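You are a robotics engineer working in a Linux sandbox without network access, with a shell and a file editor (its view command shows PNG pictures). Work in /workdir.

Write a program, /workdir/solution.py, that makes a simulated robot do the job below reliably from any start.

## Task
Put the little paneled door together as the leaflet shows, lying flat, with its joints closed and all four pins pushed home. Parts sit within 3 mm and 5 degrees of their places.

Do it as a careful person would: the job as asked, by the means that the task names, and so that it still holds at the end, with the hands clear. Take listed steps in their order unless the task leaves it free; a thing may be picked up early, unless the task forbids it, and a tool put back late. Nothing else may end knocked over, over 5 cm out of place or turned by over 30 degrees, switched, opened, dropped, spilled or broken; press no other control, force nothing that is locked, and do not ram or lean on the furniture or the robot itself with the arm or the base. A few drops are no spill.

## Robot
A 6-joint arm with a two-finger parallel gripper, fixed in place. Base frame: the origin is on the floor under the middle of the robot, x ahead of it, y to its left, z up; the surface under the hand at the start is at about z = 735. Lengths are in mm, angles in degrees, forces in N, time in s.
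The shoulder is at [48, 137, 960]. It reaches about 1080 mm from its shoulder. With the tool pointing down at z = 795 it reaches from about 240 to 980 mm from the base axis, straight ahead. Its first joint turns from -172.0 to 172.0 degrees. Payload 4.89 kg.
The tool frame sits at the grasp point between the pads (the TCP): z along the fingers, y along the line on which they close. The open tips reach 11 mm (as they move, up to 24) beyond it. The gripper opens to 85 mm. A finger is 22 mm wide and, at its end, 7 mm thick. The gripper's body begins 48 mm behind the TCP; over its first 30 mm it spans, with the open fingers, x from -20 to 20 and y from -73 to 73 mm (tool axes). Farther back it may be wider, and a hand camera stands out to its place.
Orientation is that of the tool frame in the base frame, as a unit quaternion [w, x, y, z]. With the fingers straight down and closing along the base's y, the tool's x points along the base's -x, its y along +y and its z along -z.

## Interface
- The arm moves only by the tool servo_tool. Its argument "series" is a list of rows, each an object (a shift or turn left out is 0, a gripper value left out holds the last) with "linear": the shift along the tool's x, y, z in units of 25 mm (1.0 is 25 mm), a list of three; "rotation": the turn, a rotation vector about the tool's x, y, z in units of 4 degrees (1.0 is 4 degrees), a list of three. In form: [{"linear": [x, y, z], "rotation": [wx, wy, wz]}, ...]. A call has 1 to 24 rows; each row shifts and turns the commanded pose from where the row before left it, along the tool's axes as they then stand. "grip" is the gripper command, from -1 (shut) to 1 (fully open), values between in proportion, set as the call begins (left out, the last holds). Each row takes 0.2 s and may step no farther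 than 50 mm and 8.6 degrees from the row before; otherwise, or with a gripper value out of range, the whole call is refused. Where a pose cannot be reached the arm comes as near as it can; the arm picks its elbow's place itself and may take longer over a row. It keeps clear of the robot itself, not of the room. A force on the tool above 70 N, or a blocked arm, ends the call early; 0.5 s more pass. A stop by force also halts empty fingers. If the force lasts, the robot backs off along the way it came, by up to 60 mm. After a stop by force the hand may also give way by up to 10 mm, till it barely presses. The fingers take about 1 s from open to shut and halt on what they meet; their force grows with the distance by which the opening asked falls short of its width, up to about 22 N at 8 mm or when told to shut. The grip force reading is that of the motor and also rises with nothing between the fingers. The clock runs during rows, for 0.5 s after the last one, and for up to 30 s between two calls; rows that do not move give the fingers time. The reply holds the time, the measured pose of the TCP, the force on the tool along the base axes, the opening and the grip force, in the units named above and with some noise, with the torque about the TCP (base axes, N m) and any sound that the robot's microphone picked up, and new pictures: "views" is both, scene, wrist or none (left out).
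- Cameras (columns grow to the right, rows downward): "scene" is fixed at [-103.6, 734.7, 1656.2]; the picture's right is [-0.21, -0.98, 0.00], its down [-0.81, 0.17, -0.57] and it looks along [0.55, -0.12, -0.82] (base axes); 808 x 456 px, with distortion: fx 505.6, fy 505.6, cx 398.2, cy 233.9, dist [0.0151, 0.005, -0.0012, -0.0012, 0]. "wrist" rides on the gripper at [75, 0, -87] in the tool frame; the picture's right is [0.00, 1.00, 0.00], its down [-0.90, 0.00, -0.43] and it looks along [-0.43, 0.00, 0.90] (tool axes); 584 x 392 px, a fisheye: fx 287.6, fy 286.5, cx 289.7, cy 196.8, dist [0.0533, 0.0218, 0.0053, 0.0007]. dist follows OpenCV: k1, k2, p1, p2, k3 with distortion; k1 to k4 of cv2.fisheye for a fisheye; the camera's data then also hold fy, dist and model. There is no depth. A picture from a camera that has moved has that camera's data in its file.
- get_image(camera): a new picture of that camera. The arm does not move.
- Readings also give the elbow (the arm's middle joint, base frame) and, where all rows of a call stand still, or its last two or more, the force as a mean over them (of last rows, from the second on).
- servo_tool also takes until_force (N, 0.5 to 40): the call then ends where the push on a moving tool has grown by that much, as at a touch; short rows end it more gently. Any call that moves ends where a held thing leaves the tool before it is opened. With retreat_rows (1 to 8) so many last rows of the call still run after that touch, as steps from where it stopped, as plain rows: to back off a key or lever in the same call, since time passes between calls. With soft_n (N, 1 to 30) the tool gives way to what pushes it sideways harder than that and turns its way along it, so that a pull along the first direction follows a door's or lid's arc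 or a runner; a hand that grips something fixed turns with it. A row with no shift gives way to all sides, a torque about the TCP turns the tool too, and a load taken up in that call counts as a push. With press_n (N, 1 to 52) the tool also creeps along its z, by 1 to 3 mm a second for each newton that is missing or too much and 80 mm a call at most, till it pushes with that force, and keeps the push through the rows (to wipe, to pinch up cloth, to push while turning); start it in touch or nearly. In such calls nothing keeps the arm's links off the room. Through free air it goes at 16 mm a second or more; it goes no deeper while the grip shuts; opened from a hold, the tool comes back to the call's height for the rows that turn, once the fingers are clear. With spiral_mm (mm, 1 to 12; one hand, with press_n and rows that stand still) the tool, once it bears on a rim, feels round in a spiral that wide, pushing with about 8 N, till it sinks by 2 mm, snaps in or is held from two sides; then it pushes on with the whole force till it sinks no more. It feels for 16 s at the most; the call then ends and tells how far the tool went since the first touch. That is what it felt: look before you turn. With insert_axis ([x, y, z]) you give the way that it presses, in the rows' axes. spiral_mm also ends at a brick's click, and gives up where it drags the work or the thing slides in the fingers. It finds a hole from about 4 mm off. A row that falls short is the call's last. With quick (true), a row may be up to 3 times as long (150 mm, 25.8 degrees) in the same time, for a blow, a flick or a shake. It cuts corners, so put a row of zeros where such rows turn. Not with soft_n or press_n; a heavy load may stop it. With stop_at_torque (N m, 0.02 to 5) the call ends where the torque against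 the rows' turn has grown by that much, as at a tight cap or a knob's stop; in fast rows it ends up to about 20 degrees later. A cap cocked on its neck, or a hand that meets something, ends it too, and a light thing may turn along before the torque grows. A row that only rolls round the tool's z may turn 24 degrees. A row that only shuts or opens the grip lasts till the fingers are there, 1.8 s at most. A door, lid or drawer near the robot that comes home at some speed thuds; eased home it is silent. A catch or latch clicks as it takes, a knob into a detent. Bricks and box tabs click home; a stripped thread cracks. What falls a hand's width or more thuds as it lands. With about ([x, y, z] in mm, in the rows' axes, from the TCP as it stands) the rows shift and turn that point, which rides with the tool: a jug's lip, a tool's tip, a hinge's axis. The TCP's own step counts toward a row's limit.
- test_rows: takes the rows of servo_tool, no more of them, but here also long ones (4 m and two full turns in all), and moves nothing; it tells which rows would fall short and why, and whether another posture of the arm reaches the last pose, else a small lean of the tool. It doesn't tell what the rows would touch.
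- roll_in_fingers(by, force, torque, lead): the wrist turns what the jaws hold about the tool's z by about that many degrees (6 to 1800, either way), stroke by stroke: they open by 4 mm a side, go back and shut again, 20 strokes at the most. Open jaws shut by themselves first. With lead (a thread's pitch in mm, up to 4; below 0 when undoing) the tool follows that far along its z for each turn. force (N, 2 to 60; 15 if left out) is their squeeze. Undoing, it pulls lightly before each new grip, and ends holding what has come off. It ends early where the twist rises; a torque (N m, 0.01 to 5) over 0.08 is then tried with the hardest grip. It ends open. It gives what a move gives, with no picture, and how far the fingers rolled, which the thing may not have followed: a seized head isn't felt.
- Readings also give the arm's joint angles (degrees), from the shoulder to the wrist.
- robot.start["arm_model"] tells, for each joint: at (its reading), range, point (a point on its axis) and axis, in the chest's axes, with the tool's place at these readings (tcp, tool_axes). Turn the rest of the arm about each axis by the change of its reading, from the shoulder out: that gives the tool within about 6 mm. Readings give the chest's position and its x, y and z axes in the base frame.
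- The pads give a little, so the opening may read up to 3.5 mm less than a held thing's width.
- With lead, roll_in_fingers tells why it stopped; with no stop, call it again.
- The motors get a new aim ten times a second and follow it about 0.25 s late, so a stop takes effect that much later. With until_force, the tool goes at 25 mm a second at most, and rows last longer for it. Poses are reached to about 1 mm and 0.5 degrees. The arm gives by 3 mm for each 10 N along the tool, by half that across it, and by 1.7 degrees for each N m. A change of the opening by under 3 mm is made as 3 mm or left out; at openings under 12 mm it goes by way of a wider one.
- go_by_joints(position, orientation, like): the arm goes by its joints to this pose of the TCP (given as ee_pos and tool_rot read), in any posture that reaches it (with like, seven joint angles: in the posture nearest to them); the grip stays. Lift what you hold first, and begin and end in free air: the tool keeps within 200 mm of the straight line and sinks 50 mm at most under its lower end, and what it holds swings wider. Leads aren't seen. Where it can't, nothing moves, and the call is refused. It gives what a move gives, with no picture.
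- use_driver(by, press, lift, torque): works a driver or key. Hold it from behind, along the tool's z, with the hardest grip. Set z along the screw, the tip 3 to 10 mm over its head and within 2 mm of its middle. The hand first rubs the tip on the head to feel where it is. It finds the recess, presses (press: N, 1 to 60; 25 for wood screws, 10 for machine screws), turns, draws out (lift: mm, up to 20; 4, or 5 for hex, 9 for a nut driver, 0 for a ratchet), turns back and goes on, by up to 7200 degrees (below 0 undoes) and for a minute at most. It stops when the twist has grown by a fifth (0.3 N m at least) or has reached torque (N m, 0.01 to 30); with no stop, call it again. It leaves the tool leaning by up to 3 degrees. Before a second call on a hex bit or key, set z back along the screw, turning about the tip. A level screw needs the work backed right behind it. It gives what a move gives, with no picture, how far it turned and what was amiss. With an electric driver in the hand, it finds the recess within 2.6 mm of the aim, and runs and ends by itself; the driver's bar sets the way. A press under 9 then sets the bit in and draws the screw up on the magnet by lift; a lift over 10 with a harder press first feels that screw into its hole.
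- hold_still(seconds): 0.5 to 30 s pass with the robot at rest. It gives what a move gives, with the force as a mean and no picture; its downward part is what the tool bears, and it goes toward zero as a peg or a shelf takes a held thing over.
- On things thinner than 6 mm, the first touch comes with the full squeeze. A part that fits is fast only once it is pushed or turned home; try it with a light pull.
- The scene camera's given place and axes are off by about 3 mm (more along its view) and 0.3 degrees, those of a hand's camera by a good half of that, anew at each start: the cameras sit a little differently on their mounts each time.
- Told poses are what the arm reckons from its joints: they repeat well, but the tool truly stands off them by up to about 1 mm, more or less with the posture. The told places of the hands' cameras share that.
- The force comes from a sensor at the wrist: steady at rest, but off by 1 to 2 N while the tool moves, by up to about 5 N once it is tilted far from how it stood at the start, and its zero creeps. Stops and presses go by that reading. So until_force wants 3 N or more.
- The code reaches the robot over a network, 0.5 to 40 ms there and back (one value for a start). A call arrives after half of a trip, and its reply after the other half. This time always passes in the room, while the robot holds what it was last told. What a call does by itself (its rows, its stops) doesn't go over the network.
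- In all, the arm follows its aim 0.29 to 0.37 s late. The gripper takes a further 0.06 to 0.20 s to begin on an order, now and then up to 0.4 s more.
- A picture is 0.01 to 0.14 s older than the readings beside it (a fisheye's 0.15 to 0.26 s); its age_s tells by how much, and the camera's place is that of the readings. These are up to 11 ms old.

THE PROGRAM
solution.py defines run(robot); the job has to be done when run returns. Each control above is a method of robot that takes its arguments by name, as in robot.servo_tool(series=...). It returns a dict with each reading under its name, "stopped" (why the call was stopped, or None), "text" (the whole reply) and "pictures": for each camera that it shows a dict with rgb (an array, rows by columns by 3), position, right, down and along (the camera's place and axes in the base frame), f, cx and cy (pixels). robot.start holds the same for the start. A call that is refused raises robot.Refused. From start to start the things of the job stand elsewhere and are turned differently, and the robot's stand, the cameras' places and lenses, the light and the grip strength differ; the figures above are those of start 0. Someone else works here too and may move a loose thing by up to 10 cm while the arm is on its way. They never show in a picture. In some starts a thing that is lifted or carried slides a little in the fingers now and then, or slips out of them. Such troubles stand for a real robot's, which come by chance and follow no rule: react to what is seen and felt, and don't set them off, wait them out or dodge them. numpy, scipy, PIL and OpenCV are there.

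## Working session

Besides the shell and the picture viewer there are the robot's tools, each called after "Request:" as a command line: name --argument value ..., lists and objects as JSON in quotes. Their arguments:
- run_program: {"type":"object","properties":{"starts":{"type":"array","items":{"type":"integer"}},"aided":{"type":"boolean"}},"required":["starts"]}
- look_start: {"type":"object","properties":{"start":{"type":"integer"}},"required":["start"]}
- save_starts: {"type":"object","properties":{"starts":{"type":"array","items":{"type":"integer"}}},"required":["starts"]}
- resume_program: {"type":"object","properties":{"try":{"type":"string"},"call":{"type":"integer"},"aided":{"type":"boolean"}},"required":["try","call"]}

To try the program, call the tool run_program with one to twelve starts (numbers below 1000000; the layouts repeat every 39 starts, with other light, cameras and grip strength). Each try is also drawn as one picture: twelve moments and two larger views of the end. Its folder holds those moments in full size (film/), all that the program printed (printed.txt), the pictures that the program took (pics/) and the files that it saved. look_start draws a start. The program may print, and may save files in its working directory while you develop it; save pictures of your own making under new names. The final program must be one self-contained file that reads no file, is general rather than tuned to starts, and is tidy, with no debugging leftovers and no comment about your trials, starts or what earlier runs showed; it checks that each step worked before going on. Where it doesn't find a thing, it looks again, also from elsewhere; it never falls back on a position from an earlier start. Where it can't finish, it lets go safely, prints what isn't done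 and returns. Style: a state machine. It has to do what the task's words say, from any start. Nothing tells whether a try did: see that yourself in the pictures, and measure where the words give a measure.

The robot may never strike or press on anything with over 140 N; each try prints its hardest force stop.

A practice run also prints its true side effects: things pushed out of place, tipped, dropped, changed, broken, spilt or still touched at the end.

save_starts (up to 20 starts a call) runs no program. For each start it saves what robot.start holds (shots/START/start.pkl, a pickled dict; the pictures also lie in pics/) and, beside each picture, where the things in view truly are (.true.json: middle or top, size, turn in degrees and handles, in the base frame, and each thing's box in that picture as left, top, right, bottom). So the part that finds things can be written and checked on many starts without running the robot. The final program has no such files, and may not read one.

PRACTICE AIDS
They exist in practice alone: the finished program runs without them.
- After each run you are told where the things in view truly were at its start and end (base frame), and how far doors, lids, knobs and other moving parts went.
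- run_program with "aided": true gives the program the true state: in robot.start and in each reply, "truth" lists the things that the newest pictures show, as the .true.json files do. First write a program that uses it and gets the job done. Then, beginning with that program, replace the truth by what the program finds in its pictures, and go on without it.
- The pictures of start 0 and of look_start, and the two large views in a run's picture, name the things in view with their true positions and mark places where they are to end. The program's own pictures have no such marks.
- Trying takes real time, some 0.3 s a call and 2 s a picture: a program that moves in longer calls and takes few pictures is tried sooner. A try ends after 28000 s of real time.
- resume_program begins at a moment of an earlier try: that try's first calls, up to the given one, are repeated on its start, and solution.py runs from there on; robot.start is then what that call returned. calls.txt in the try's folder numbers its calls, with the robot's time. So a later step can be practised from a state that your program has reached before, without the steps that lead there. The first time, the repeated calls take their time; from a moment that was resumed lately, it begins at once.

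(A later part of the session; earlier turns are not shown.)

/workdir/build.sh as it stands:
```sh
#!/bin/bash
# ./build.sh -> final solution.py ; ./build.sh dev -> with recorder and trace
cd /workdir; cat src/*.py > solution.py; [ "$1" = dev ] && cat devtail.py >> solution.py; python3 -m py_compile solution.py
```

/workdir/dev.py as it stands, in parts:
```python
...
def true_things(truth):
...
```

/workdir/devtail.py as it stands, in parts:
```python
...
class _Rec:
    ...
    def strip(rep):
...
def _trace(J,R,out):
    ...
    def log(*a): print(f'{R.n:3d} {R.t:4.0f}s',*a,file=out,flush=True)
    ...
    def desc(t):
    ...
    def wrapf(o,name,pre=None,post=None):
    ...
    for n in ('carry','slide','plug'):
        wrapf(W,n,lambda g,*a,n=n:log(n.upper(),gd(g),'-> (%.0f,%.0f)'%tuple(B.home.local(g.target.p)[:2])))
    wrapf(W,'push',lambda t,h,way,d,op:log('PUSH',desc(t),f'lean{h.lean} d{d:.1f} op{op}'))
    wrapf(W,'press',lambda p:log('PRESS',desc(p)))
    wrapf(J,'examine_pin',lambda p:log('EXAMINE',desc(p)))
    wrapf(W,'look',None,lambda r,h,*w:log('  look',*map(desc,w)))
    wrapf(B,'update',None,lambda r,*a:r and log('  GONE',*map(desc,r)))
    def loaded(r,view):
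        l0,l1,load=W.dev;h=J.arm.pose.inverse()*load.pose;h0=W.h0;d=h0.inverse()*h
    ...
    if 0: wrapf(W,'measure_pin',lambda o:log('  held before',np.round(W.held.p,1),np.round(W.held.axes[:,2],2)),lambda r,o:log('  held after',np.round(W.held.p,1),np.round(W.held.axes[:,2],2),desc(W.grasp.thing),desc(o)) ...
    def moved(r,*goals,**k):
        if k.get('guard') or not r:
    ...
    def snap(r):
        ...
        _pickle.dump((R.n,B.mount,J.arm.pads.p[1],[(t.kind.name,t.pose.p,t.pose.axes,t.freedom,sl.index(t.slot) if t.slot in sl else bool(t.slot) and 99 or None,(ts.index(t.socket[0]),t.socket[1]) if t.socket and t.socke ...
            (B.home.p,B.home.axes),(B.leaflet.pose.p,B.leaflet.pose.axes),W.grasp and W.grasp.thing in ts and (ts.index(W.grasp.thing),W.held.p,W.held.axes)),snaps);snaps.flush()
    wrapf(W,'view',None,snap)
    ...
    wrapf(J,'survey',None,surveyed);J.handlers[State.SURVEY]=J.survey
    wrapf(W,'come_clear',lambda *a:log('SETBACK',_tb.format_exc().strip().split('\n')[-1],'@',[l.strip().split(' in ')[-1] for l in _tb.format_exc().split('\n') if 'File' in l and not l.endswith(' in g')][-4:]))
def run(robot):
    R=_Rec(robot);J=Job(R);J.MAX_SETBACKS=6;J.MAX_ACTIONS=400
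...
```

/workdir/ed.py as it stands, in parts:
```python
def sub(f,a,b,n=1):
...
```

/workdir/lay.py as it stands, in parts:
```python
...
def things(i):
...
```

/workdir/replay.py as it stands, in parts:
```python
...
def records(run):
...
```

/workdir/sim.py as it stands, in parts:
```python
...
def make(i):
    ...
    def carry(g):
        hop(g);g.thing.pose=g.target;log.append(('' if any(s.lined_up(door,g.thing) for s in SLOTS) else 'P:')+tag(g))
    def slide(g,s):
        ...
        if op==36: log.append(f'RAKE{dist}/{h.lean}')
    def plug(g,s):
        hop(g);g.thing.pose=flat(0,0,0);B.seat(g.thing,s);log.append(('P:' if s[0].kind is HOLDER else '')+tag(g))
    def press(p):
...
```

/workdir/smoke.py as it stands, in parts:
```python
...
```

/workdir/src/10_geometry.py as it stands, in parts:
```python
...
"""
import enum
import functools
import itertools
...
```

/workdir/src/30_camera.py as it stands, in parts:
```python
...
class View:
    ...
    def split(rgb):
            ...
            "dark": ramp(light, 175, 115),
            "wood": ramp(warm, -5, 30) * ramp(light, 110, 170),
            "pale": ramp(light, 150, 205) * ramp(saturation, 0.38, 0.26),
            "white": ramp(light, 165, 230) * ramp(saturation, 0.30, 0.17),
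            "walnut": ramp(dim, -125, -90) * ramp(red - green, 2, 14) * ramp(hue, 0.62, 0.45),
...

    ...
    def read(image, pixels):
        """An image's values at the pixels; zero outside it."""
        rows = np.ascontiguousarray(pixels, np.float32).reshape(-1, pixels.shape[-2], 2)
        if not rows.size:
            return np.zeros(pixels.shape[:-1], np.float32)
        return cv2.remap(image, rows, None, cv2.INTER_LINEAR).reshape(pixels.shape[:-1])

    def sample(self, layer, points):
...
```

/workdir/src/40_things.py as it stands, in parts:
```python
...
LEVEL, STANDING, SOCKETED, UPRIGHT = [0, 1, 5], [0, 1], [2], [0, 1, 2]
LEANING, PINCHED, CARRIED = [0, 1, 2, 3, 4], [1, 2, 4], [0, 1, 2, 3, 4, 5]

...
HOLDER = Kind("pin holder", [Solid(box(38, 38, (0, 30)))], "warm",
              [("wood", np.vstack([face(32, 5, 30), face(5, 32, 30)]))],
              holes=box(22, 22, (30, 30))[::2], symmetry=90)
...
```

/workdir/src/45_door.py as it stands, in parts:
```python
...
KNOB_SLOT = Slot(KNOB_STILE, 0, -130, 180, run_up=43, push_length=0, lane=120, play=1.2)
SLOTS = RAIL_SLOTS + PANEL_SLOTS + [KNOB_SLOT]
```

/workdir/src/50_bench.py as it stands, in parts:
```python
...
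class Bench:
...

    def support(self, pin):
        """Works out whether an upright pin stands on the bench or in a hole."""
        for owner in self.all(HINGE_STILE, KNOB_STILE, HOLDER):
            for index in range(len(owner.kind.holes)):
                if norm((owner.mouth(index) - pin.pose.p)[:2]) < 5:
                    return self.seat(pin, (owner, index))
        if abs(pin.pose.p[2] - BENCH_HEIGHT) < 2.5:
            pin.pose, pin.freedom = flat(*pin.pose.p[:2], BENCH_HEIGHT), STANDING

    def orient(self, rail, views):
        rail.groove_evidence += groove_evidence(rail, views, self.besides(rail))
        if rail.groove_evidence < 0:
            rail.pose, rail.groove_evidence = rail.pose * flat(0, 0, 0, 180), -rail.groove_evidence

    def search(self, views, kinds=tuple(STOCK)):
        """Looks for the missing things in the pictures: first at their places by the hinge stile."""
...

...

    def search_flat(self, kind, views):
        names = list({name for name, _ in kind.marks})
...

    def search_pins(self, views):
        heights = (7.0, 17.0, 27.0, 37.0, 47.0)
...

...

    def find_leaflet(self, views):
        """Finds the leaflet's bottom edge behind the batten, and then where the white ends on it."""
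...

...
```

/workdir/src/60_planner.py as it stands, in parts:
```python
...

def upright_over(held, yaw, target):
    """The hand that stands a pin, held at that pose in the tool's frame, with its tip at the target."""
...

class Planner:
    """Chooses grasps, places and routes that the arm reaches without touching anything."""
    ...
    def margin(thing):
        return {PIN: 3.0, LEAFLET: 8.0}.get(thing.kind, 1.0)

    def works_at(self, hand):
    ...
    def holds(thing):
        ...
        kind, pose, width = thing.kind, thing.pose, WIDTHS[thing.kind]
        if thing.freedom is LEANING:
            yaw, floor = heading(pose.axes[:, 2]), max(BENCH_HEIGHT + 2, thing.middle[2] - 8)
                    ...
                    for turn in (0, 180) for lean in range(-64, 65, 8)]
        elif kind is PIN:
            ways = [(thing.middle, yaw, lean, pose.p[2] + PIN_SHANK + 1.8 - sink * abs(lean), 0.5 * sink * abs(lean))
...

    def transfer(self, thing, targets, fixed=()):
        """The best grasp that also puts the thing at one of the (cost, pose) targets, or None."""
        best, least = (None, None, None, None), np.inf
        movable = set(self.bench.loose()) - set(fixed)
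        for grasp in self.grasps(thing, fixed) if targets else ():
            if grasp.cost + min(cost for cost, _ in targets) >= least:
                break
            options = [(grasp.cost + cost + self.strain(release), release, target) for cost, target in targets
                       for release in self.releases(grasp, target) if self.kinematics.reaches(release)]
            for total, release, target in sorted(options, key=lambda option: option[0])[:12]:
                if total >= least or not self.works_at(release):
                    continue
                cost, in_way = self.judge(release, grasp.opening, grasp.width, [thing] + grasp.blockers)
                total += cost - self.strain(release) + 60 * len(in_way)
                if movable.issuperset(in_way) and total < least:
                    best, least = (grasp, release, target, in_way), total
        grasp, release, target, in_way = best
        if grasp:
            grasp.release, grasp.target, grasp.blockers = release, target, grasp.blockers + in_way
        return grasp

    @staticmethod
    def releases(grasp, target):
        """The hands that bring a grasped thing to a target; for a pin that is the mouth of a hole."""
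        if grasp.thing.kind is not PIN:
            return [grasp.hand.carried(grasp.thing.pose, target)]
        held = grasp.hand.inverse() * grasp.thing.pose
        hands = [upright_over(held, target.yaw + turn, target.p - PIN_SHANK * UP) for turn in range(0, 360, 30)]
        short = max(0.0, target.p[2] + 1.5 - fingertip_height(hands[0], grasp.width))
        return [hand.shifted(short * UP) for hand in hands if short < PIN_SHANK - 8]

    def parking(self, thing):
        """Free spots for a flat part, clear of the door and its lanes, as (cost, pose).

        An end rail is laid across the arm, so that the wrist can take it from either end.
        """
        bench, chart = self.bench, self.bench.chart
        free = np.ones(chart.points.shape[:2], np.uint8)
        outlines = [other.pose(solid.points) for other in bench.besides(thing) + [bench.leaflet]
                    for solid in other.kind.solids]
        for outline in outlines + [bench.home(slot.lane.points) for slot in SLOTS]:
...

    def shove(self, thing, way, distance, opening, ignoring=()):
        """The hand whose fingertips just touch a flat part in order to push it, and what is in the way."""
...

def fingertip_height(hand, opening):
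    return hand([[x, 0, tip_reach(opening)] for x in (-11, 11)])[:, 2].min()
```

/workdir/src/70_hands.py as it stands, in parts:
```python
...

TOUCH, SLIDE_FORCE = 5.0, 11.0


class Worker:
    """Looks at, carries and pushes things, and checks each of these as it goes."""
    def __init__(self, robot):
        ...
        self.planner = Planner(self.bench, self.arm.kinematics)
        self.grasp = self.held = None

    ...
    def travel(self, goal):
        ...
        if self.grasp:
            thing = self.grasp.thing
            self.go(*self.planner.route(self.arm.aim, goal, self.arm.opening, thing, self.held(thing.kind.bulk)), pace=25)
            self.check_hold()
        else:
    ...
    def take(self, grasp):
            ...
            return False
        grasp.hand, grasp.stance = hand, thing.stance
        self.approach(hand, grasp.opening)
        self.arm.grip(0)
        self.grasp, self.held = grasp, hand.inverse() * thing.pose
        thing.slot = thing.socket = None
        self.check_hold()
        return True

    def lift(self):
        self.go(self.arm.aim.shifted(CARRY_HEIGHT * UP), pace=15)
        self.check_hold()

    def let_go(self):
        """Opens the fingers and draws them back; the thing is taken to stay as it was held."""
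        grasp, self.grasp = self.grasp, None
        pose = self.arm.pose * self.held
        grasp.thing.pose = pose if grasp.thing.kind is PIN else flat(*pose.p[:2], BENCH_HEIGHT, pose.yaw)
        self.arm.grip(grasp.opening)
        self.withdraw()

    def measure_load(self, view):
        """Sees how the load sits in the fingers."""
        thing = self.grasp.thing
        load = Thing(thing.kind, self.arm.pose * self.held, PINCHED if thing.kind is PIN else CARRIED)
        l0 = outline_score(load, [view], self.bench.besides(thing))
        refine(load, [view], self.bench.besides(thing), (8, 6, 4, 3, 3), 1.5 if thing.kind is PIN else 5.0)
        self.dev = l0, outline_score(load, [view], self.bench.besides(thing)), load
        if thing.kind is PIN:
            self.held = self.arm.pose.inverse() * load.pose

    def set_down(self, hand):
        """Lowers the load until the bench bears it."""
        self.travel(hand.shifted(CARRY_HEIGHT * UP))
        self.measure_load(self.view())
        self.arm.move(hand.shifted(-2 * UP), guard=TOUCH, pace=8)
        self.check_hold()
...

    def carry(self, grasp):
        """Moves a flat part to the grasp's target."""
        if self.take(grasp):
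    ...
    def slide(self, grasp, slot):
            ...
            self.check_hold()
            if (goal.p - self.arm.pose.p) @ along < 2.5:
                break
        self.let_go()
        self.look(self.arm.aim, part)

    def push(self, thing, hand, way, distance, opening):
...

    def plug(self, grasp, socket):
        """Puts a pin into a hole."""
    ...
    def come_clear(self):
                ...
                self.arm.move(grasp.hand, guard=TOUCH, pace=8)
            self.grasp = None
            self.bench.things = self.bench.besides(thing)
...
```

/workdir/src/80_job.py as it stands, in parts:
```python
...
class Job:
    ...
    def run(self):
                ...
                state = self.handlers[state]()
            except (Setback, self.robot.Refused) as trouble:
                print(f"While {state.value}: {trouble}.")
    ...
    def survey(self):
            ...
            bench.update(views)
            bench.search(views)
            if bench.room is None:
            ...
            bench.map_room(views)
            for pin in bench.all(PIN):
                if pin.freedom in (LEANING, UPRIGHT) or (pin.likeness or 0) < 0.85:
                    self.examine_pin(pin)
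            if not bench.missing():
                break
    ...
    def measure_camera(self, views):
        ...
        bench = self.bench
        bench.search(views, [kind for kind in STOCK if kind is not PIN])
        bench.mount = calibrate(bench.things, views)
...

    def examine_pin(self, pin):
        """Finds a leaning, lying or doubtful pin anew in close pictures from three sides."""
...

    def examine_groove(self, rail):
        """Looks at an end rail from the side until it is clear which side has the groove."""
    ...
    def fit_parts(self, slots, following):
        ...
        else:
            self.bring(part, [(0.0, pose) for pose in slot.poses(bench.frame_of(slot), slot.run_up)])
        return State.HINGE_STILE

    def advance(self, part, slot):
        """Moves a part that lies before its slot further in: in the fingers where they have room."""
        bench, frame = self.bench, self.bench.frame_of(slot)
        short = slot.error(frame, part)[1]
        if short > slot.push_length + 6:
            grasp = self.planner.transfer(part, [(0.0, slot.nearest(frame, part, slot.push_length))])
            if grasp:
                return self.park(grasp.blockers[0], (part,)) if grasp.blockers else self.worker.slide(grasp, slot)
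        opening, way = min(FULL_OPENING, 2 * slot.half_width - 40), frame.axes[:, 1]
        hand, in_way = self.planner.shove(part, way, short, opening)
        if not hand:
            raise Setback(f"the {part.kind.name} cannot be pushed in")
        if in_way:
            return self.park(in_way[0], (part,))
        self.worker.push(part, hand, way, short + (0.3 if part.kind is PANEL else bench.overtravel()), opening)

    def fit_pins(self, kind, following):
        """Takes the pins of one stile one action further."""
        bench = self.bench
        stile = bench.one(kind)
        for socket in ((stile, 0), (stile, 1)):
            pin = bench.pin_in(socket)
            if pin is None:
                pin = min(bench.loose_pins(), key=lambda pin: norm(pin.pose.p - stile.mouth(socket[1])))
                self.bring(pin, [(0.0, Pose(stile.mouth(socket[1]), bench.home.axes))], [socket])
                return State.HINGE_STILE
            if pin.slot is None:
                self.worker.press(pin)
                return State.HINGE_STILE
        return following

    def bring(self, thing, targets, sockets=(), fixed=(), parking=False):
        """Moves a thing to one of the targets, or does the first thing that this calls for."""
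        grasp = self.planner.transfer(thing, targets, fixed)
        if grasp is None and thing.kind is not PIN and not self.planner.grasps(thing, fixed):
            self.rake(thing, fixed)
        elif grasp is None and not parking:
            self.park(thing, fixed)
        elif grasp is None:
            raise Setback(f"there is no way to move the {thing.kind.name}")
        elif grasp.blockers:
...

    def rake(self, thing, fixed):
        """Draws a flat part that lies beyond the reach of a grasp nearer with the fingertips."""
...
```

```bash
cd /workdir; cp -r src src_bak_016; cat > e1.py <<'E'
exec(open('ed.py').read())
# camera
sub('30','''        rows = np.ascontiguousarray(pixels, np.float32).reshape(-1, pixels.shape[-2], 2)
        if not rows.size:
            return np.zeros(pixels.shape[:-1], np.float32)
        return cv2.remap(image, rows, None, cv2.INTER_LINEAR).reshape(pixels.shape[:-1])
''','''        count = pixels.size // 2
        rows = np.zeros((count // 512 + 1, 512, 2), np.float32)
        rows.reshape(-1, 2)[:count] = pixels.reshape(-1, 2)
        return cv2.remap(image, rows, None, cv2.INTER_LINEAR).ravel()[:count].reshape(pixels.shape[:-1])
''')
sub('30','''        return {
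            "warm"''','''        wood = ramp(warm, -5, 30) * ramp(light, 110, 170)
        pale = ramp(light, 150, 205) * ramp(saturation, 0.38, 0.26)
        return {
            "warm"''')
sub('30','''            "wood": ramp(warm, -5, 30) * ramp(light, 110, 170),
            "pale": ramp(light, 150, 205) * ramp(saturation, 0.38, 0.26),
''','''            "wood": wood, "pale": pale, "any wood": np.maximum(wood, pale),
''')
# things
sub('40','''[("wood", np.vstack([face(32, 5, 30), face(5, 32, 30)]))]''','''[("any wood", np.vstack([face(32, 5, 30), face(5, 32, 30)]))]''')
sub('40','''LEANING, PINCHED, CARRIED = [0, 1, 2, 3, 4], [1, 2, 4], [0, 1, 2, 3, 4, 5]''','''LEANING, PINCHED = [0, 1, 2, 3, 4], [0, 1, 4]''')
# bench
s=open('src/50_bench.py').read()
a=s.index('    def support(self, pin):');b=s.index('    def orient(')
s=s[:a]+'''    def support(self, pin):
        """Works out whether a pin stands on its head, on its tip or in a hole."""
        if pin.pose.tilt > 160:
            pin.pose, pin.freedom = Pose([*pin.middle[:2], BENCH_HEIGHT + PIN_LENGTH], rotation([180, 0, 0])), STANDING
        elif pin.freedom is UPRIGHT:
            for owner in self.all(HINGE_STILE, KNOB_STILE, HOLDER):
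                for index in range(len(owner.kind.holes)):
                    if norm((owner.mouth(index) - pin.pose.p)[:2]) < 5:
                        return self.seat(pin, (owner, index))
            if abs(pin.pose.p[2] - BENCH_HEIGHT) < 2.5:
                pin.pose, pin.freedom = flat(*pin.pose.p[:2], BENCH_HEIGHT), STANDING

'''+s[b:]
a=s.index('    def search(self, views');b=s.index('    def search_flat(')
s=s[:a]+'''    def search(self, views, kinds=tuple(kind for kind in STOCK if kind is not PIN)):
        """Looks for missing flat things in the pictures: first at their places by the hinge stile."""
        for kind in kinds:
            if kind in self.missing() and self.all(HINGE_STILE):
                places = [BATTEN_PLACE] * (kind is BATTEN) + [slot.pose for slot in SLOTS if slot.kind is kind]
                for place in places:
                    self.admit(*fitted(Thing(kind, self.one(HINGE_STILE).pose * place), views, self.things))
            if kind in self.missing():
                self.search_flat(kind, views)
        self.note_slots()

    def has_room_for(self, thing):
        """Whether such a thing is still missing, and would not be inside another one."""
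        return thing.kind in self.missing() and not any(
            other.distance(thing.middle) < 5 * (other.kind is thing.kind) or thing.distance(other.middle) < 0
            for other in self.things)

    def admit(self, score, thing):
        """Takes up a thing if it is likely enough."""
        if score < (CERTAIN if thing.kind is PIN else LIKELY) or not self.has_room_for(thing):
            return False
        self.things.append(thing)
        thing.likeness = score
        return True

'''+s[b:]
a=s.index('    def search_pins(');b=s.index('    def find_leaflet(')
s=s[:a]+'''    def likely_pins(self, views):
        """Pins that the pictures seem to show and that are not yet known, as (likeness, pin), best first."""
        heights = (7.0, 17.0, 27.0, 37.0, 47.0)
        radius = norm(lattice(18, 18, (0, 0), self.chart.pitch)).reshape(19, 19)
        disc, around = radius < 6.5, (radius > 12) & (radius < 18)
        scores = [cv2.filter2D(self.chart.layers(views, ["walnut"], height, self.all(PIN))["walnut"], -1,
                               disc / disc.sum() - around / around.sum()) for height in heights]
        level = np.argmax(scores, 0)
        knobs = [thing.middle[:2] for thing in self.all(KNOB_STILE)]
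        guesses = []
        for cell in self.chart.peaks(np.max(scores, 0), 0.3, 12, 16):
            head = self.chart.points[cell] + heights[level[cell]] * UP
            if all(norm(head[:2] - knob) > 22 for knob in knobs):
                guesses.append(self.fit_pin(head, views))
        return sorted((guess for guess in guesses if guess[0] > LIKELY), key=lambda guess: -guess[0])

    def fit_pin(self, head, views):
        """The best account of a pin whose head is seen near that point: upright, leaning, lying or on its head."""
        eyes = [view.frame.p - head for view in views if view.sample("walnut", head[None])[1][0]]
        sight = sum(eye / norm(eye) ** 3 for eye in eyes) + 1e-9 * UP

        def guess(axis, height):
            return pin_pose(head + sight * (BENCH_HEIGHT + height - head[2]) / sight[2], axis)

        def walnut(pose):
            samples = [view.sample("walnut", pose(lattice(0, 0, (2, 32), 3))) for view in views]
            return sum(values[seen].sum() for values, seen in samples)

        poses = [guess(UP, height) for height in {PIN_HEAD, max(PIN_HEAD, head[2] - BENCH_HEIGHT)}]
        score, pin = best_of(fitted(Thing(PIN, pose, UPRIGHT), views, self.things) for pose in poses)
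        options = [(score * (pin.pose.p[2] > BENCH_HEIGHT - 4), pin)]
        for tilt in np.radians([40, 80, 178]) if options[0][0] < 0.9 else ():
            axes = [about_z(yaw) @ [np.sin(tilt), 0, np.cos(tilt)] for yaw in range(0, 360, 15)]
            pose = max((guess(axis, max(7.0, 2.5 + PIN_HEAD * axis[2])) for axis in axes), key=walnut)
            score, pin = fitted(Thing(PIN, pose, LEANING), views, self.things, (6, 5, 4, 3, 2.5, 2.5))
            if pin.pose.tilt > 15:
                options.append((score - 0.08, pin))
        score, pin = best_of(options)
        self.support(pin)
        return score, pin

'''+s[b:]
open('src/50_bench.py','w').write(s)

# planner
s=open('src/60_planner.py').read()
a=s.index('def upright_over(');b=s.index('class Planner:')
s=s[:a]+'''def tip_at(held, yaw, point, tilt=0.0):
    """The hand that has the tip of a pin, held at that pose in the tool's frame, at a point."""
    x, _, z = held.axes[:, 2]
    return Hand(point, yaw, wrap(np.degrees(np.arctan2(-x, -z)) + tilt)).placing(held.p, point)


def fingertip_height(hand, opening):
    return hand([[x, 0, tip_reach(opening)] for x in (-11, 11)])[:, 2].min()


class Target:
    """A pose to put a thing at; for a pin, socket is the hole that is there."""

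    def __init__(self, pose, cost=0.0, socket=None):
        self.pose, self.cost, self.socket = pose, cost, socket

    @classmethod
    def hole(cls, owner, index):
        return cls(Pose(owner.mouth(index) - PIN_SHANK * UP, owner.pose.axes), socket=(owner, index))


class Grasp:
    """A way to take a thing.

    held is the thing's pose in the tool's frame, release the hand that puts it down at the
    target, and blockers are the things that must be moved first.
    """

    def __init__(self, thing, hand, opening, cost):
        self.thing, self.hand, self.opening, self.cost = thing, hand, opening, cost
        self.width, self.stance, self.held = WIDTHS[thing.kind], thing.stance, hand.inverse() * thing.pose
        self.release = self.target = None
        self.blockers = []

    def releases(self, target):
        """The hands that bring the thing to a target; they let a pin go early if the fingers are in the way."""
        pose = target.pose
        if self.thing.kind is not PIN:
            return [self.hand.carried(self.hand * self.held, pose)]
        surface = pose.p[2] + PIN_SHANK if target.socket else BENCH_HEIGHT
        hands = [tip_at(self.held, pose.yaw + turn, pose.p, tilt)
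                 for turn in range(0, 360, 30) for tilt in {pose.tilt, -pose.tilt}]
        early = [max(0.0, surface + 1.5 - fingertip_height(hand, self.width)) for hand in hands]
        return [hand.shifted(by * UP) for hand, by in zip(hands, early) if by < PIN_SHANK - 8 and abs(hand.lean) < 66]


'''+s[b:]
s=s[:s.rindex('\n\ndef fingertip_height(')]
a=s.index('        if thing.freedom is LEANING:');b=s.index('        elif kind is PIN:')
s=s[:a]+'''        if kind is PIN and pose.tilt > 15:
            turns = (0, 180) if thing.freedom is LEANING else range(0, 360, 30)
            floors = {max(BENCH_HEIGHT + 2, thing.middle[2] - sink) for sink in (8, 4.5)}
            ways = [(pose([0, 0, PIN_HEAD + 1]), thing.stance.yaw + turn, lean, floor, floor - min(floors))
                    for turn in turns for lean in range(-64, 65, 8) for floor in floors]
'''+s[b:]
a=s.index('    def transfer(');b=s.index('    def shove(')
s=s[:a]+'''    def transfer(self, thing, targets, fixed=()):
        """The best grasp that also puts the thing at one of the targets, or None."""
        best, least = None, np.inf
        for grasp in self.grasps(thing, fixed) if targets else ():
            if grasp.cost + min(target.cost for target in targets) >= least:
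                break
            cost = self.aim(grasp, targets, fixed, least - grasp.cost)
            if cost is not None:
                best, least = grasp, grasp.cost + cost
        return best

    def aim(self, grasp, targets, fixed, limit=np.inf):
        """Gives a grasp its best target and release; returns their cost, or None if none is under the limit."""
        movable, best = set(self.bench.loose()) - set(fixed), None
        options = [(target.cost + self.strain(release), release, target) for target in targets
                   for release in grasp.releases(target) if self.kinematics.reaches(release)]
        for least, release, target in sorted(options, key=lambda option: option[0])[:12]:
            if least < limit and self.works_at(release):
                cost, in_way = self.judge(release, grasp.opening, grasp.width, [grasp.thing] + grasp.blockers)
                cost += target.cost + 60 * len(in_way)
                if movable.issuperset(in_way) and cost < limit:
                    best, limit = (release, target, grasp.blockers + in_way), cost
        if best is None:
            return None
        grasp.release, grasp.target, grasp.blockers = best
        return limit

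    def free_room(self, thing):
        """A chart of how far each spot is from the other things, the door's lanes and the mat's edge."""
        bench, chart = self.bench, self.bench.chart
        free = np.ones(chart.points.shape[:2], np.uint8)
        outlines = [other.pose(solid.points) for other in bench.besides(thing) + [bench.leaflet]
                    for solid in other.kind.solids]
        for outline in outlines + [bench.home(slot.lane.points) for slot in SLOTS]:
            cv2.fillConvexPoly(free, cv2.convexHull(np.rint(chart.cells(outline)).astype(np.int32)), 0)
        return np.minimum(cv2.distanceTransform(free, cv2.DIST_L2, 5) * chart.pitch, bench.room)

    def parking(self, thing):
        """Targets on free mat.

        An end rail is laid across the arm, so that the wrist can take it from either end.  A pin
        is laid down only where it cannot be stood up.
        """
        chart, room = self.bench.chart, self.free_room(thing)
        length, width, _ = thing.kind.size
        spots = chart.points[room > width + 6][::23]
        spots = spots[chart.frame.local(spots)[:, 1] < 0]
        reach = norm(spots[:, :2] - self.kinematics.base[:2])

        def best(footprint, yaw, near):
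            gap = View.read(room, chart.cells(spots[:, None] + footprint @ about_z(yaw).T)).min(1, initial=40.0)
            cost = (np.clip(30 - gap, 0, None) ** 2 / 15 + 0.01 * norm(spots - thing.pose.p)
                    + 0.5 * np.clip(reach - near, 0, None))
            return [(spots[i], cost[i]) for i in np.argsort(cost)[:12:4] if gap[i] > 6]

        if thing.kind is PIN:
            return [Target(Pose(spot + height * UP, rotation([0, tilt, 0])), cost + extra)
                    for spot, cost in best(ring(0, 0, 0, 20), 0, 760) for tilt, height, extra in ((0, 0, 25), (79, 3, 200))]
        footprint = np.vstack([face(length, width, 0), face(10, width + 16 * (thing.kind is not KNOB_STILE), 0)])
        yaws = [yaw for yaw in chart.frame.yaw + np.arange(0, 180, 15) if thing.kind is not END_RAIL
                or abs(wrap(yaw - self.kinematics.bearing(chart.frame.p), 180)) > 40]
        return [Target(Pose(spot, about_z(yaw + turn)), cost)
                for yaw in yaws for spot, cost in best(footprint, yaw, 840) for turn in (0, 180)]

'''+s[b:]
open('src/60_planner.py','w').write(s)

# hands
s=open('src/70_hands.py').read()
s=s.replace('self.grasp = self.held = None','self.grasp = None').replace('TOUCH, SLIDE_FORCE = 5.0, 11.0','TOUCH, SLIDE_FORCE, PLUG_FORCE = 5.0, 11.0, 12.0')
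s=s.replace('''            thing = self.grasp.thing
            self.go(*self.planner.route(self.arm.aim, goal, self.arm.opening, thing, self.held(thing.kind.bulk)), pace=25)
''','''            thing, load = self.grasp.thing, self.grasp.held(self.grasp.thing.kind.bulk)
            self.go(*self.planner.route(self.arm.aim, goal, self.grasp.width, thing, load), pace=25)
''')
a=s.index('        grasp.hand, grasp.stance = hand, thing.stance');b=s.index('    def carry(')
s=s[:a]+'''        self.approach(hand, grasp.opening)
        self.arm.grip(0)
        grasp.hand, grasp.held = hand, hand.inverse() * thing.pose
        if thing.kind is PIN:
            grasp.held = between_pads(grasp.held)
        self.grasp, thing.slot, thing.socket = grasp, None, None
        self.check_hold()
        return True

    def lift(self):
        self.go(self.arm.aim.shifted(CARRY_HEIGHT * UP), pace=15)
        self.check_hold()

    def let_go(self):
        """Opens the fingers and draws them back; the thing is taken to stay as it was held."""
        grasp, self.grasp = self.grasp, None
        thing, pose = grasp.thing, self.arm.pose * grasp.held
        if thing.kind is PIN and pose.tilt > 15:
            thing.pose, thing.freedom = Pose([*pose.p[:2], grasp.target.pose.p[2]], pose.axes), LEANING
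        else:
            thing.pose = flat(*pose.p[:2], BENCH_HEIGHT, pose.yaw)
            thing.freedom = STANDING if thing.kind is PIN else LEVEL
        self.arm.grip(grasp.opening)
        self.withdraw()

    def set_down(self, hand):
        """Lowers the load until the bench bears it."""
        self.travel(hand.shifted(CARRY_HEIGHT * UP))
        self.arm.move(hand.shifted(-2 * UP), guard=TOUCH, pace=8)
        self.check_hold()
        if self.arm.pose.p[2] - hand.p[2] > 12:
            raise Setback(f"something is under the {self.grasp.thing.kind.name}")

'''+s[b:]
s=s.replace('"""Moves a flat part to the grasp\'s target."""','"""Moves a thing to the grasp\'s target on the bench."""')
s=s.replace('''            if (goal.p - self.arm.pose.p) @ along < 2.5:
                break
        self.let_go()
        self.look(self.arm.aim, part)
''','''            jammed = (goal.p - self.arm.pose.p) @ along > 2.5
            if not jammed:
                break
        self.let_go()
        self.look(self.arm.aim, part)
        if jammed:
            raise Setback(f"the {part.kind.name} does not slide in")
''')
a=s.index('    def plug(')
s=s[:a]+'''    def plug(self, grasp):
        """Puts a pin into the hole at the grasp's target, feeling for it along the line of sight."""
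        if not self.take(grasp):
            return
        pin, (owner, index), yaw = grasp.thing, grasp.target.socket, grasp.release.turn
        self.lift()
        self.travel(tip_at(grasp.held, yaw, owner.mouth(index) + 36 * UP))
        sight = self.measure_pin(owner)
        for attempt, aside in enumerate((0.0, 0.0, 1.6, -1.6, 3.2, -3.2, 4.8, -4.8)):
            mouth = owner.mouth(index) + aside * about_z(yaw)[:, 0]
            above = tip_at(grasp.held, yaw, mouth + 8 * UP)
            if attempt:
                self.go(self.arm.aim.at_height(above.p[2]))
            self.arm.settle(above)
            room = min(PIN_SHANK + 9.5, fingertip_height(above, grasp.width) - mouth[2])
            self.arm.move(self.arm.aim.shifted(-room * UP), guard=PLUG_FORCE, pace=4)
            self.check_hold()
            depth = mouth[2] - self.arm.pose(grasp.held.p)[2]
            if depth > 6:
                break
            if attempt == 0:
                grasp.held.p -= sight * depth / abs((self.arm.pose.axes @ sight)[2])
        else:
            raise Setback("the pin does not go into its hole")
        self.let_go()
        self.bench.seat(pin, (owner, index))
        self.look(self.arm.aim, pin)

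    def measure_pin(self, owner):
        """Sees in one picture where the held pin's tip and its hole are.

        Gives the line of sight to the tip, in the tool's frame.
        """
        grasp, view = self.grasp, self.view()
        pin, held = grasp.thing, grasp.held
        pin.pose, pin.freedom = self.arm.pose * held, PINCHED
        refine(pin, [view], self.bench.besides(pin), (10, 8, 6, 4, 3, 3), 2.5)
        seen = self.arm.pose.inverse() * pin.pose
        grasp.held = seen if (held.inverse() * seen).tilt > 7 else Pose(seen.p, held.axes)
        if not self.bench.follow(owner, [view]):
            raise Setback(f"the {owner.kind.name} is not where it was")
        return unit(seen.p - self.arm.pose.local(view.frame.p))

    def press(self, pin):
        """Pushes a pin down with the shut fingertips, and feels whether it is home."""
        owner, index = pin.socket
        top = owner.mouth(index) + (PIN_LENGTH - PIN_SHANK) * UP
        hand = self.planner.pressing(top)
        self.travel(hand.backed(HOVER))
        self.arm.grip(0)
        self.go(hand.shifted(22 * UP))
        for force in (12.0, 25.0, 40.0):
            self.arm.move(hand.shifted(-0.3 * force * UP - 3 * UP), guard=force, pace=4)
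            proud = self.arm.pose.p[2] - hand.p[2]
            self.go(self.arm.aim.shifted((8 + 0.3 * force) * UP))
            if proud < 2.0:
                break
        self.go(hand.shifted(22 * UP), hand.backed(HOVER))
        if proud < -3.5:
            self.bench.things.remove(pin)
            raise Setback("a pin is not in its hole")
        pin.pose.p[2] = top[2] - PIN_LENGTH + proud * (proud > 3.5)
        pin.slot = pin.socket if proud < 3.5 else None

    def put_back(self):
        """Puts a lifted flat part back where it lay, and a pin on free mat."""
        grasp, hand = self.grasp, self.grasp.hand
        grasp.blockers = []
        if grasp.thing.kind is PIN and self.planner.aim(grasp, self.planner.parking(grasp.thing), self.bench.things):
            hand = grasp.release
        self.go(self.arm.aim.at_height(max(self.arm.aim.p[2], grasp.hand.p[2] + CARRY_HEIGHT)))
        self.set_down(hand)

    def come_clear(self):
        """After a setback: puts down what is still held, lets go, and raises the hand."""
        grasp = self.grasp
        if grasp:
            if self.arm.holds(grasp.width) and self.arm.pose.p[2] > grasp.hand.p[2] + 3:
                with contextlib.suppress(Setback):
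                    self.put_back()
            self.grasp = None
            self.bench.things = self.bench.besides(grasp.thing)
            self.arm.grip(grasp.opening)
        low = BENCH_HEIGHT + 110 - self.arm.aim.p[2]
        if low > 0:
            self.arm.move(self.arm.aim.backed(low / np.cos(np.radians(min(abs(self.arm.aim.lean), 45)))))
'''
s=s.replace('''class Worker:''','''def between_pads(held):
    """The pose of a pin in the tool's frame once the pads have brought it into the plane between them."""
    head, axis = held([0, 0, PIN_HEAD]) * [1, 0, 1], unit(held.axes[:, 2] * [1, 0, 1])
    return Pose(head - PIN_HEAD * axis, np.stack([np.cross([0, 1, 0], axis), [0, 1, 0], axis], 1))


class Worker:''')
open('src/70_hands.py','w').write(s)
sub('10','import enum\n','import contextlib\nimport enum\n')

# job
s=open('src/80_job.py').read()
s=s.replace('''            except (Setback, self.robot.Refused) as trouble:''','''            except Exception as trouble:  # whatever went wrong, the hand must come clear''')
s=s.replace('''            for pin in bench.all(PIN):
                if pin.freedom in (LEANING, UPRIGHT) or (pin.likeness or 0) < 0.85:
                    self.examine_pin(pin)
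''','''            self.find_pins(views)
''')
s=s.replace('bench.search(views, [kind for kind in STOCK if kind is not PIN])','bench.search(views)')
a=s.index('    def examine_pin(');b=s.index('    def examine_groove(')
s=s[:a]+'''    def find_pins(self, views):
        """Finds the missing pins; one that does not plainly stand or sit in a hole gets a close look."""
        bench = self.bench
        bench.things = bench.besides(*[pin for pin in bench.all(PIN) if not pin.slot and (pin.likeness or 0) < 0.85])
        for score, pin in bench.likely_pins(views) if PIN in bench.missing() else ():
            plain = score > 0.85 and pin.pose.tilt < 15 and pin.freedom is not UPRIGHT
            if bench.has_room_for(pin):
                bench.admit(*((score, pin) if plain else self.examine_pin(pin)))

    def examine_pin(self, pin):
        """Fits a pin anew in close pictures from three sides; gives its likeness and the pin."""
        head, views, eyes = pin.middle, [], []
        for _ in range(3):
            hand = self.planner.vantage(head, lambda eye: min([1.0] + [norm(unit(eye) - other) for other in eyes])
                                        - norm(eye) / 400)
            self.worker.travel(hand)
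            views.append(self.worker.view())
            eyes.append(unit(hand(CAMERA_PLACE) - head))
        return self.bench.fit_pin(head, views)

'''+s[b:]
s=s.replace('[(0.0, pose) for pose in slot.poses(bench.frame_of(slot), slot.run_up)]','[Target(pose) for pose in slot.poses(bench.frame_of(slot), slot.run_up)]')
a=s.index('    def advance(');b=s.index('    def rake(')
s=s[:a]+'''    def advance(self, part, slot):
        """Moves a part that lies before its slot further in: in the fingers where they have room."""
        frame, grasp = self.bench.frame_of(slot), None
        if slot.error(frame, part)[1] > slot.push_length + 6:
            grasp = self.planner.transfer(part, [Target(slot.nearest(frame, part, slot.push_length))])
        if grasp is None:
            self.push_home(part, slot)
        elif grasp.blockers:
            self.park(grasp.blockers[0], (part,))
        else:
            self.worker.slide(grasp, slot)

    def push_home(self, part, slot):
        """Pushes a part the rest of the way into its slot with the fingertips."""
        bench, frame = self.bench, self.bench.frame_of(slot)
        short, way = slot.error(frame, part)[1], frame.axes[:, 1]
        opening = min(FULL_OPENING, 2 * slot.half_width - 40)
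        hand, in_way = self.planner.shove(part, way, short, opening)
        if not hand:
            raise Setback(f"the {part.kind.name} cannot be reached to push it in")
        if in_way:
            return self.park(in_way[0], (part,))
        self.worker.push(part, hand, way, short + (0.3 if part.kind is PANEL else bench.overtravel()), opening)
        frame = bench.frame_of(slot)
        if slot.error(frame, part)[1] > short - 1 and part.slot is None:
            if not slot.seats(frame, part, slack=1.5):
                raise Setback(f"the {part.kind.name} does not go further in")
            part.slot = slot

    def fit_pins(self, kind, following):
        """Takes the pins of one stile one action further."""
        bench = self.bench
        for index, rail_slot in enumerate(PINNED_SLOTS):
            hole = Target.hole(bench.one(kind), index)
            pin = bench.pin_in(hole.socket)
            if pin is None:
                self.bring(min(bench.loose_pins(), key=lambda pin: norm(pin.pose.p - hole.pose.p)), [hole])
                return State.HINGE_STILE
            if pin.slot is None:
                self.worker.press(pin)
                if pin.slot is None:
                    joint = KNOB_SLOT if kind is KNOB_STILE else rail_slot
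                    self.push_home(bench.part_in(joint), joint)
                    raise Setback("a pin does not go home")
                return State.HINGE_STILE
        return following

    def bring(self, thing, targets, fixed=(), parking=False):
        """Moves a thing to one of the targets, or does the first thing that this calls for."""
        grasp = self.planner.transfer(thing, targets, fixed)
        if grasp is None and thing.kind is not PIN and not self.planner.grasps(thing, fixed):
            self.rake(thing, fixed)
        elif grasp is None and not parking:
            self.park(thing, fixed)
        elif grasp is None:
            raise Setback(f"there is no way to move the {thing.kind.name}")
        elif grasp.blockers:
            self.park(grasp.blockers[0], (thing, *fixed))
        elif grasp.target.socket:
            self.worker.plug(grasp)
        else:
            self.worker.carry(grasp)

    def park(self, thing, fixed=()):
        """Gets a thing out of the way: onto free mat, or a pin rather into the pin holder."""
        targets = self.planner.parking(thing)
        if thing.kind is PIN:
            holes = [Target.hole(self.bench.one(HOLDER), index) for index in range(len(HOLDER.holes))]
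            targets += [hole for hole in holes if not self.bench.pin_in(hole.socket)]
        self.bring(thing, targets, fixed, parking=True)

'''+s[b:]
open('src/80_job.py','w').write(s)
sub('45','SLOTS = RAIL_SLOTS + PANEL_SLOTS + [KNOB_SLOT]\n','SLOTS = RAIL_SLOTS + PANEL_SLOTS + [KNOB_SLOT]\nPINNED_SLOTS = RAIL_SLOTS[:0:-1]  # in the order of the hinge stile\'s holes\n')

# dev
s=open('devtail.py').read()
s=s.replace("B.home.local(g.target.p)","B.home.local(g.target.pose.p)")
a=s.index('    def loaded(');b=s.index('    def moved(')
s=s[:a]+'''    def loaded(r,owner):
        g=W.grasp;h0=W.h0;d=h0.inverse()*J.arm.pose.inverse()*g.thing.pose
        t=[x for x in R.truth if x['name']=='walnut pin' and norm(np.array(x['centre'])-g.thing.middle)<40]
        log(f'  load L1.0>1.0 step',np.round(d.p,1),np.round(rotation_vector(d.axes),1),'true',[(x['foot_top_z'][0]-round((J.arm.pose*h0).p[2]),x.get('tilt'),np.round((J.arm.pose*h0).local(x['centre'])[:2],1)) for x in t])
    wrapf(W,'measure_pin',lambda o:setattr(W,'h0',W.grasp.held),loaded)
'''+s[b:]
s=s.replace("W.held.p,W.held.axes","W.grasp.held.p,W.grasp.held.axes")
s=s.replace("wrapf(J,'examine_pin',lambda p:log('EXAMINE',desc(p)))","wrapf(J,'examine_pin',lambda p:log('EXAMINE',desc(p)),lambda r,p:log(f'  examined {r[0]:.2f}',desc(r[1])))")
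s=s.replace("_tb.format_exc().strip().split('\\n')[-1],'@'","_tb.format_exc().strip().split('\\n')[-1].replace('<run_path>.Setback: ',''),'@'")
open('devtail.py','w').write(s)
s=open('sim.py').read()
s=s.replace("g.thing.pose=g.target;log.append(('' if","g.thing.pose=g.target.pose\n        if g.thing.kind is PIN: g.thing.pose=g.release*g.held;g.thing.freedom=LEANING if g.thing.pose.tilt>15 else STANDING\n        log.append(('' if").replace("g.thing.pose=g.target;","g.thing.pose=g.target.pose;").replace("def plug(g,s):\n","def plug(g):\n        s=g.target.socket\n")
open('sim.py','w').write(s)
E
python3 e1.py && ./build.sh dev && export OMP_NUM_THREADS=1 OPENBLAS_NUM_THREADS=1 && cat t13.py; python3 sim.py 22 37 8; python3 b4.py | head -30
```

```text
"""offline search on the saved surveys"""
exec(open('dev.py').read())
for s in [int(a) for a in sys.argv[1:]]:
    d=survey(s);V=d['V'];t0=time.time();B=Bench();T=true_things(d['truth'] if isinstance(d['truth'],list) and isinstance(d['truth'][0],dict) else sum(d['truth'],[]))
    S=[t for t in T if t.kind is HINGE_STILE][0]
    B.chart=Chart(S.pose*flat(20,-100,0,7),(-450,450),(-400,400),2.0);B.search(V[:1],[HINGE_STILE,BATTEN])
    if not B.all(BATTEN): print(s,'no batten');continue
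    B.adopt([60,0,0]);B.search(V,[k for k in STOCK if k is not PIN]);B.mount=calibrate(B.things,V);B.adopt([60,0,0]);B.update(V);B.search(V);B.find_leaflet(V)
    e=[min((norm(t.pose.p[:2]-o.pose.p[:2]) for o in T if o.kind is t.kind),default=0) for t in B.things]
    print(s,[k.name for k in B.missing()],'maxerr %.1f'%max(e),'minL %.2f'%min(t.likeness or 1 for t in B.things),'leaf',B.leaflet and B.home.local(B.leaflet.pose.p)[:2].round(),'%.0fs'%(time.time()-t0),flush=True)
22  23s P:kno mid end P:pin end pin/40>-1 pin pan pan kno pin pin
37  20s P:pan end mid end pin pin P:kno pan pan kno pin/-32>49 pin
8  18s mid P:pan end P:kno end pin pin/32 pan pan kno pin pin
[255.  253.5 209.5] [158.6  174.2  132.16]
[-87.14  60.46   0.62] [-0.08 -0.64  0.76] [-36.58  99.93   0.  ]Traceback (most recent call last):
  File "/workdir/b4.py", line 11, in <module>
    print(round(wrap(g.hand.turn-B.home.yaw)),g.hand.lean,{(t.kind.name if t else t):round(float(v),1) for t,v in gaps.items() if v<5},len(P.releases(g,Pose(B.one(HINGE_STILE).mouth(1),B.home.axes))))
                                                                                                                                           ^^^^^^^^^^
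AttributeError: 'Planner' object has no attribute 'releases'
```

```bash
cd /workdir; export OMP_NUM_THREADS=1 OPENBLAS_NUM_THREADS=1; cat > t14.py <<'E'
"""pin candidates on recorded surveys: run:first_call"""
exec(open('replay.py').read())
for a in sys.argv[1:]:
    run,n=a.split(':');n=int(n);rec=records(run);sn=snaps(run);ns=[k for k in sn if k>=n][:7];nxt=[k for k in sn if k>ns[-1]][0]
    B,_=restore(run,nxt,rec,sn);Vs=[view_of(run,k,B.mount,rec,sn[nxt][2]) for k in ns]
    B.things=B.besides(*B.all(PIN));t0=time.time();c=B.likely_pins(Vs)
    T=true_things(sum([V.truth or [] for V in Vs],[]))
    print(a,'%.0fs'%(time.time()-t0),[f"{s:.2f}/t{p.pose.tilt:.0f}/{min([norm(p.pose([0,0,18])[:2]-t.pose.p[:2]) for t in T if t.kind is PIN],default=0):.0f}" for s,p in c],len([t for t in T if t.kind is PIN]),flush=True)
E
python3 t14.py 015_start6:5 015_start6:181 015_start22:5 015_start37:5 & python3 t14.py 015_start11:5 015_start23:5 013_start1:5 015_start22:56; wait
```

```text
015_start11:5 5s ['1.00/t0/2', '1.00/t0/2', '1.00/t0/2', '0.99/t0/2', '0.99/t0/1', '0.99/t0/1', '0.99/t0/1', '0.63/t180/163', '0.63/t36/406'] 4
015_start6:5 5s ['1.00/t0/2', '1.00/t0/2', '0.99/t0/1', '0.99/t0/1', '0.99/t0/2', '0.99/t0/2', '0.98/t0/1', '0.62/t180/150', '0.61/t180/135'] 4
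015_start23:5 5s ['1.00/t0/2', '1.00/t0/1', '1.00/t0/1', '1.00/t0/2', '1.00/t0/1', '1.00/t0/2', '1.00/t0/1', '0.72/t180/169', '0.70/t180/169', '0.67/t88/163', '0.66/t85/164', '0.66/t87/163', '0.62/t0/172'] 4
015_start6:181 5s ['1.00/t0/2', '1.00/t0/2', '1.00/t0/1', '0.99/t0/2', '0.99/t0/2', '0.99/t0/2', '0.91/t77/3'] 4
013_start1:5 5s ['1.00/t0/2', '1.00/t0/2', '1.00/t0/2', '1.00/t0/1', '0.99/t0/2', '0.99/t0/2', '0.99/t0/2', '0.95/t0/1'] 4
015_start22:5 7s ['1.00/t0/1', '1.00/t0/1', '1.00/t0/1', '0.92/t39/2', '0.61/t180/333', '0.61/t180/356', '0.60/t43/98'] 4
015_start22:56 6s ['1.00/t0/1', '0.99/t0/1', '0.99/t0/1', '0.90/t39/2', '0.64/t41/98'] 4
015_start37:5 6s ['1.00/t0/1', '0.99/t0/1', '0.99/t0/2', '0.99/t0/2', '0.99/t0/2', '0.80/t73/2', '0.77/t85/1', '0.62/t180/190'] 4
```

```bash
cd /workdir; export OMP_NUM_THREADS=1 OPENBLAS_NUM_THREADS=1; ./build.sh dev; python3 smoke.py 015_start11 20
```

```text
smoke ok up to call 20
```

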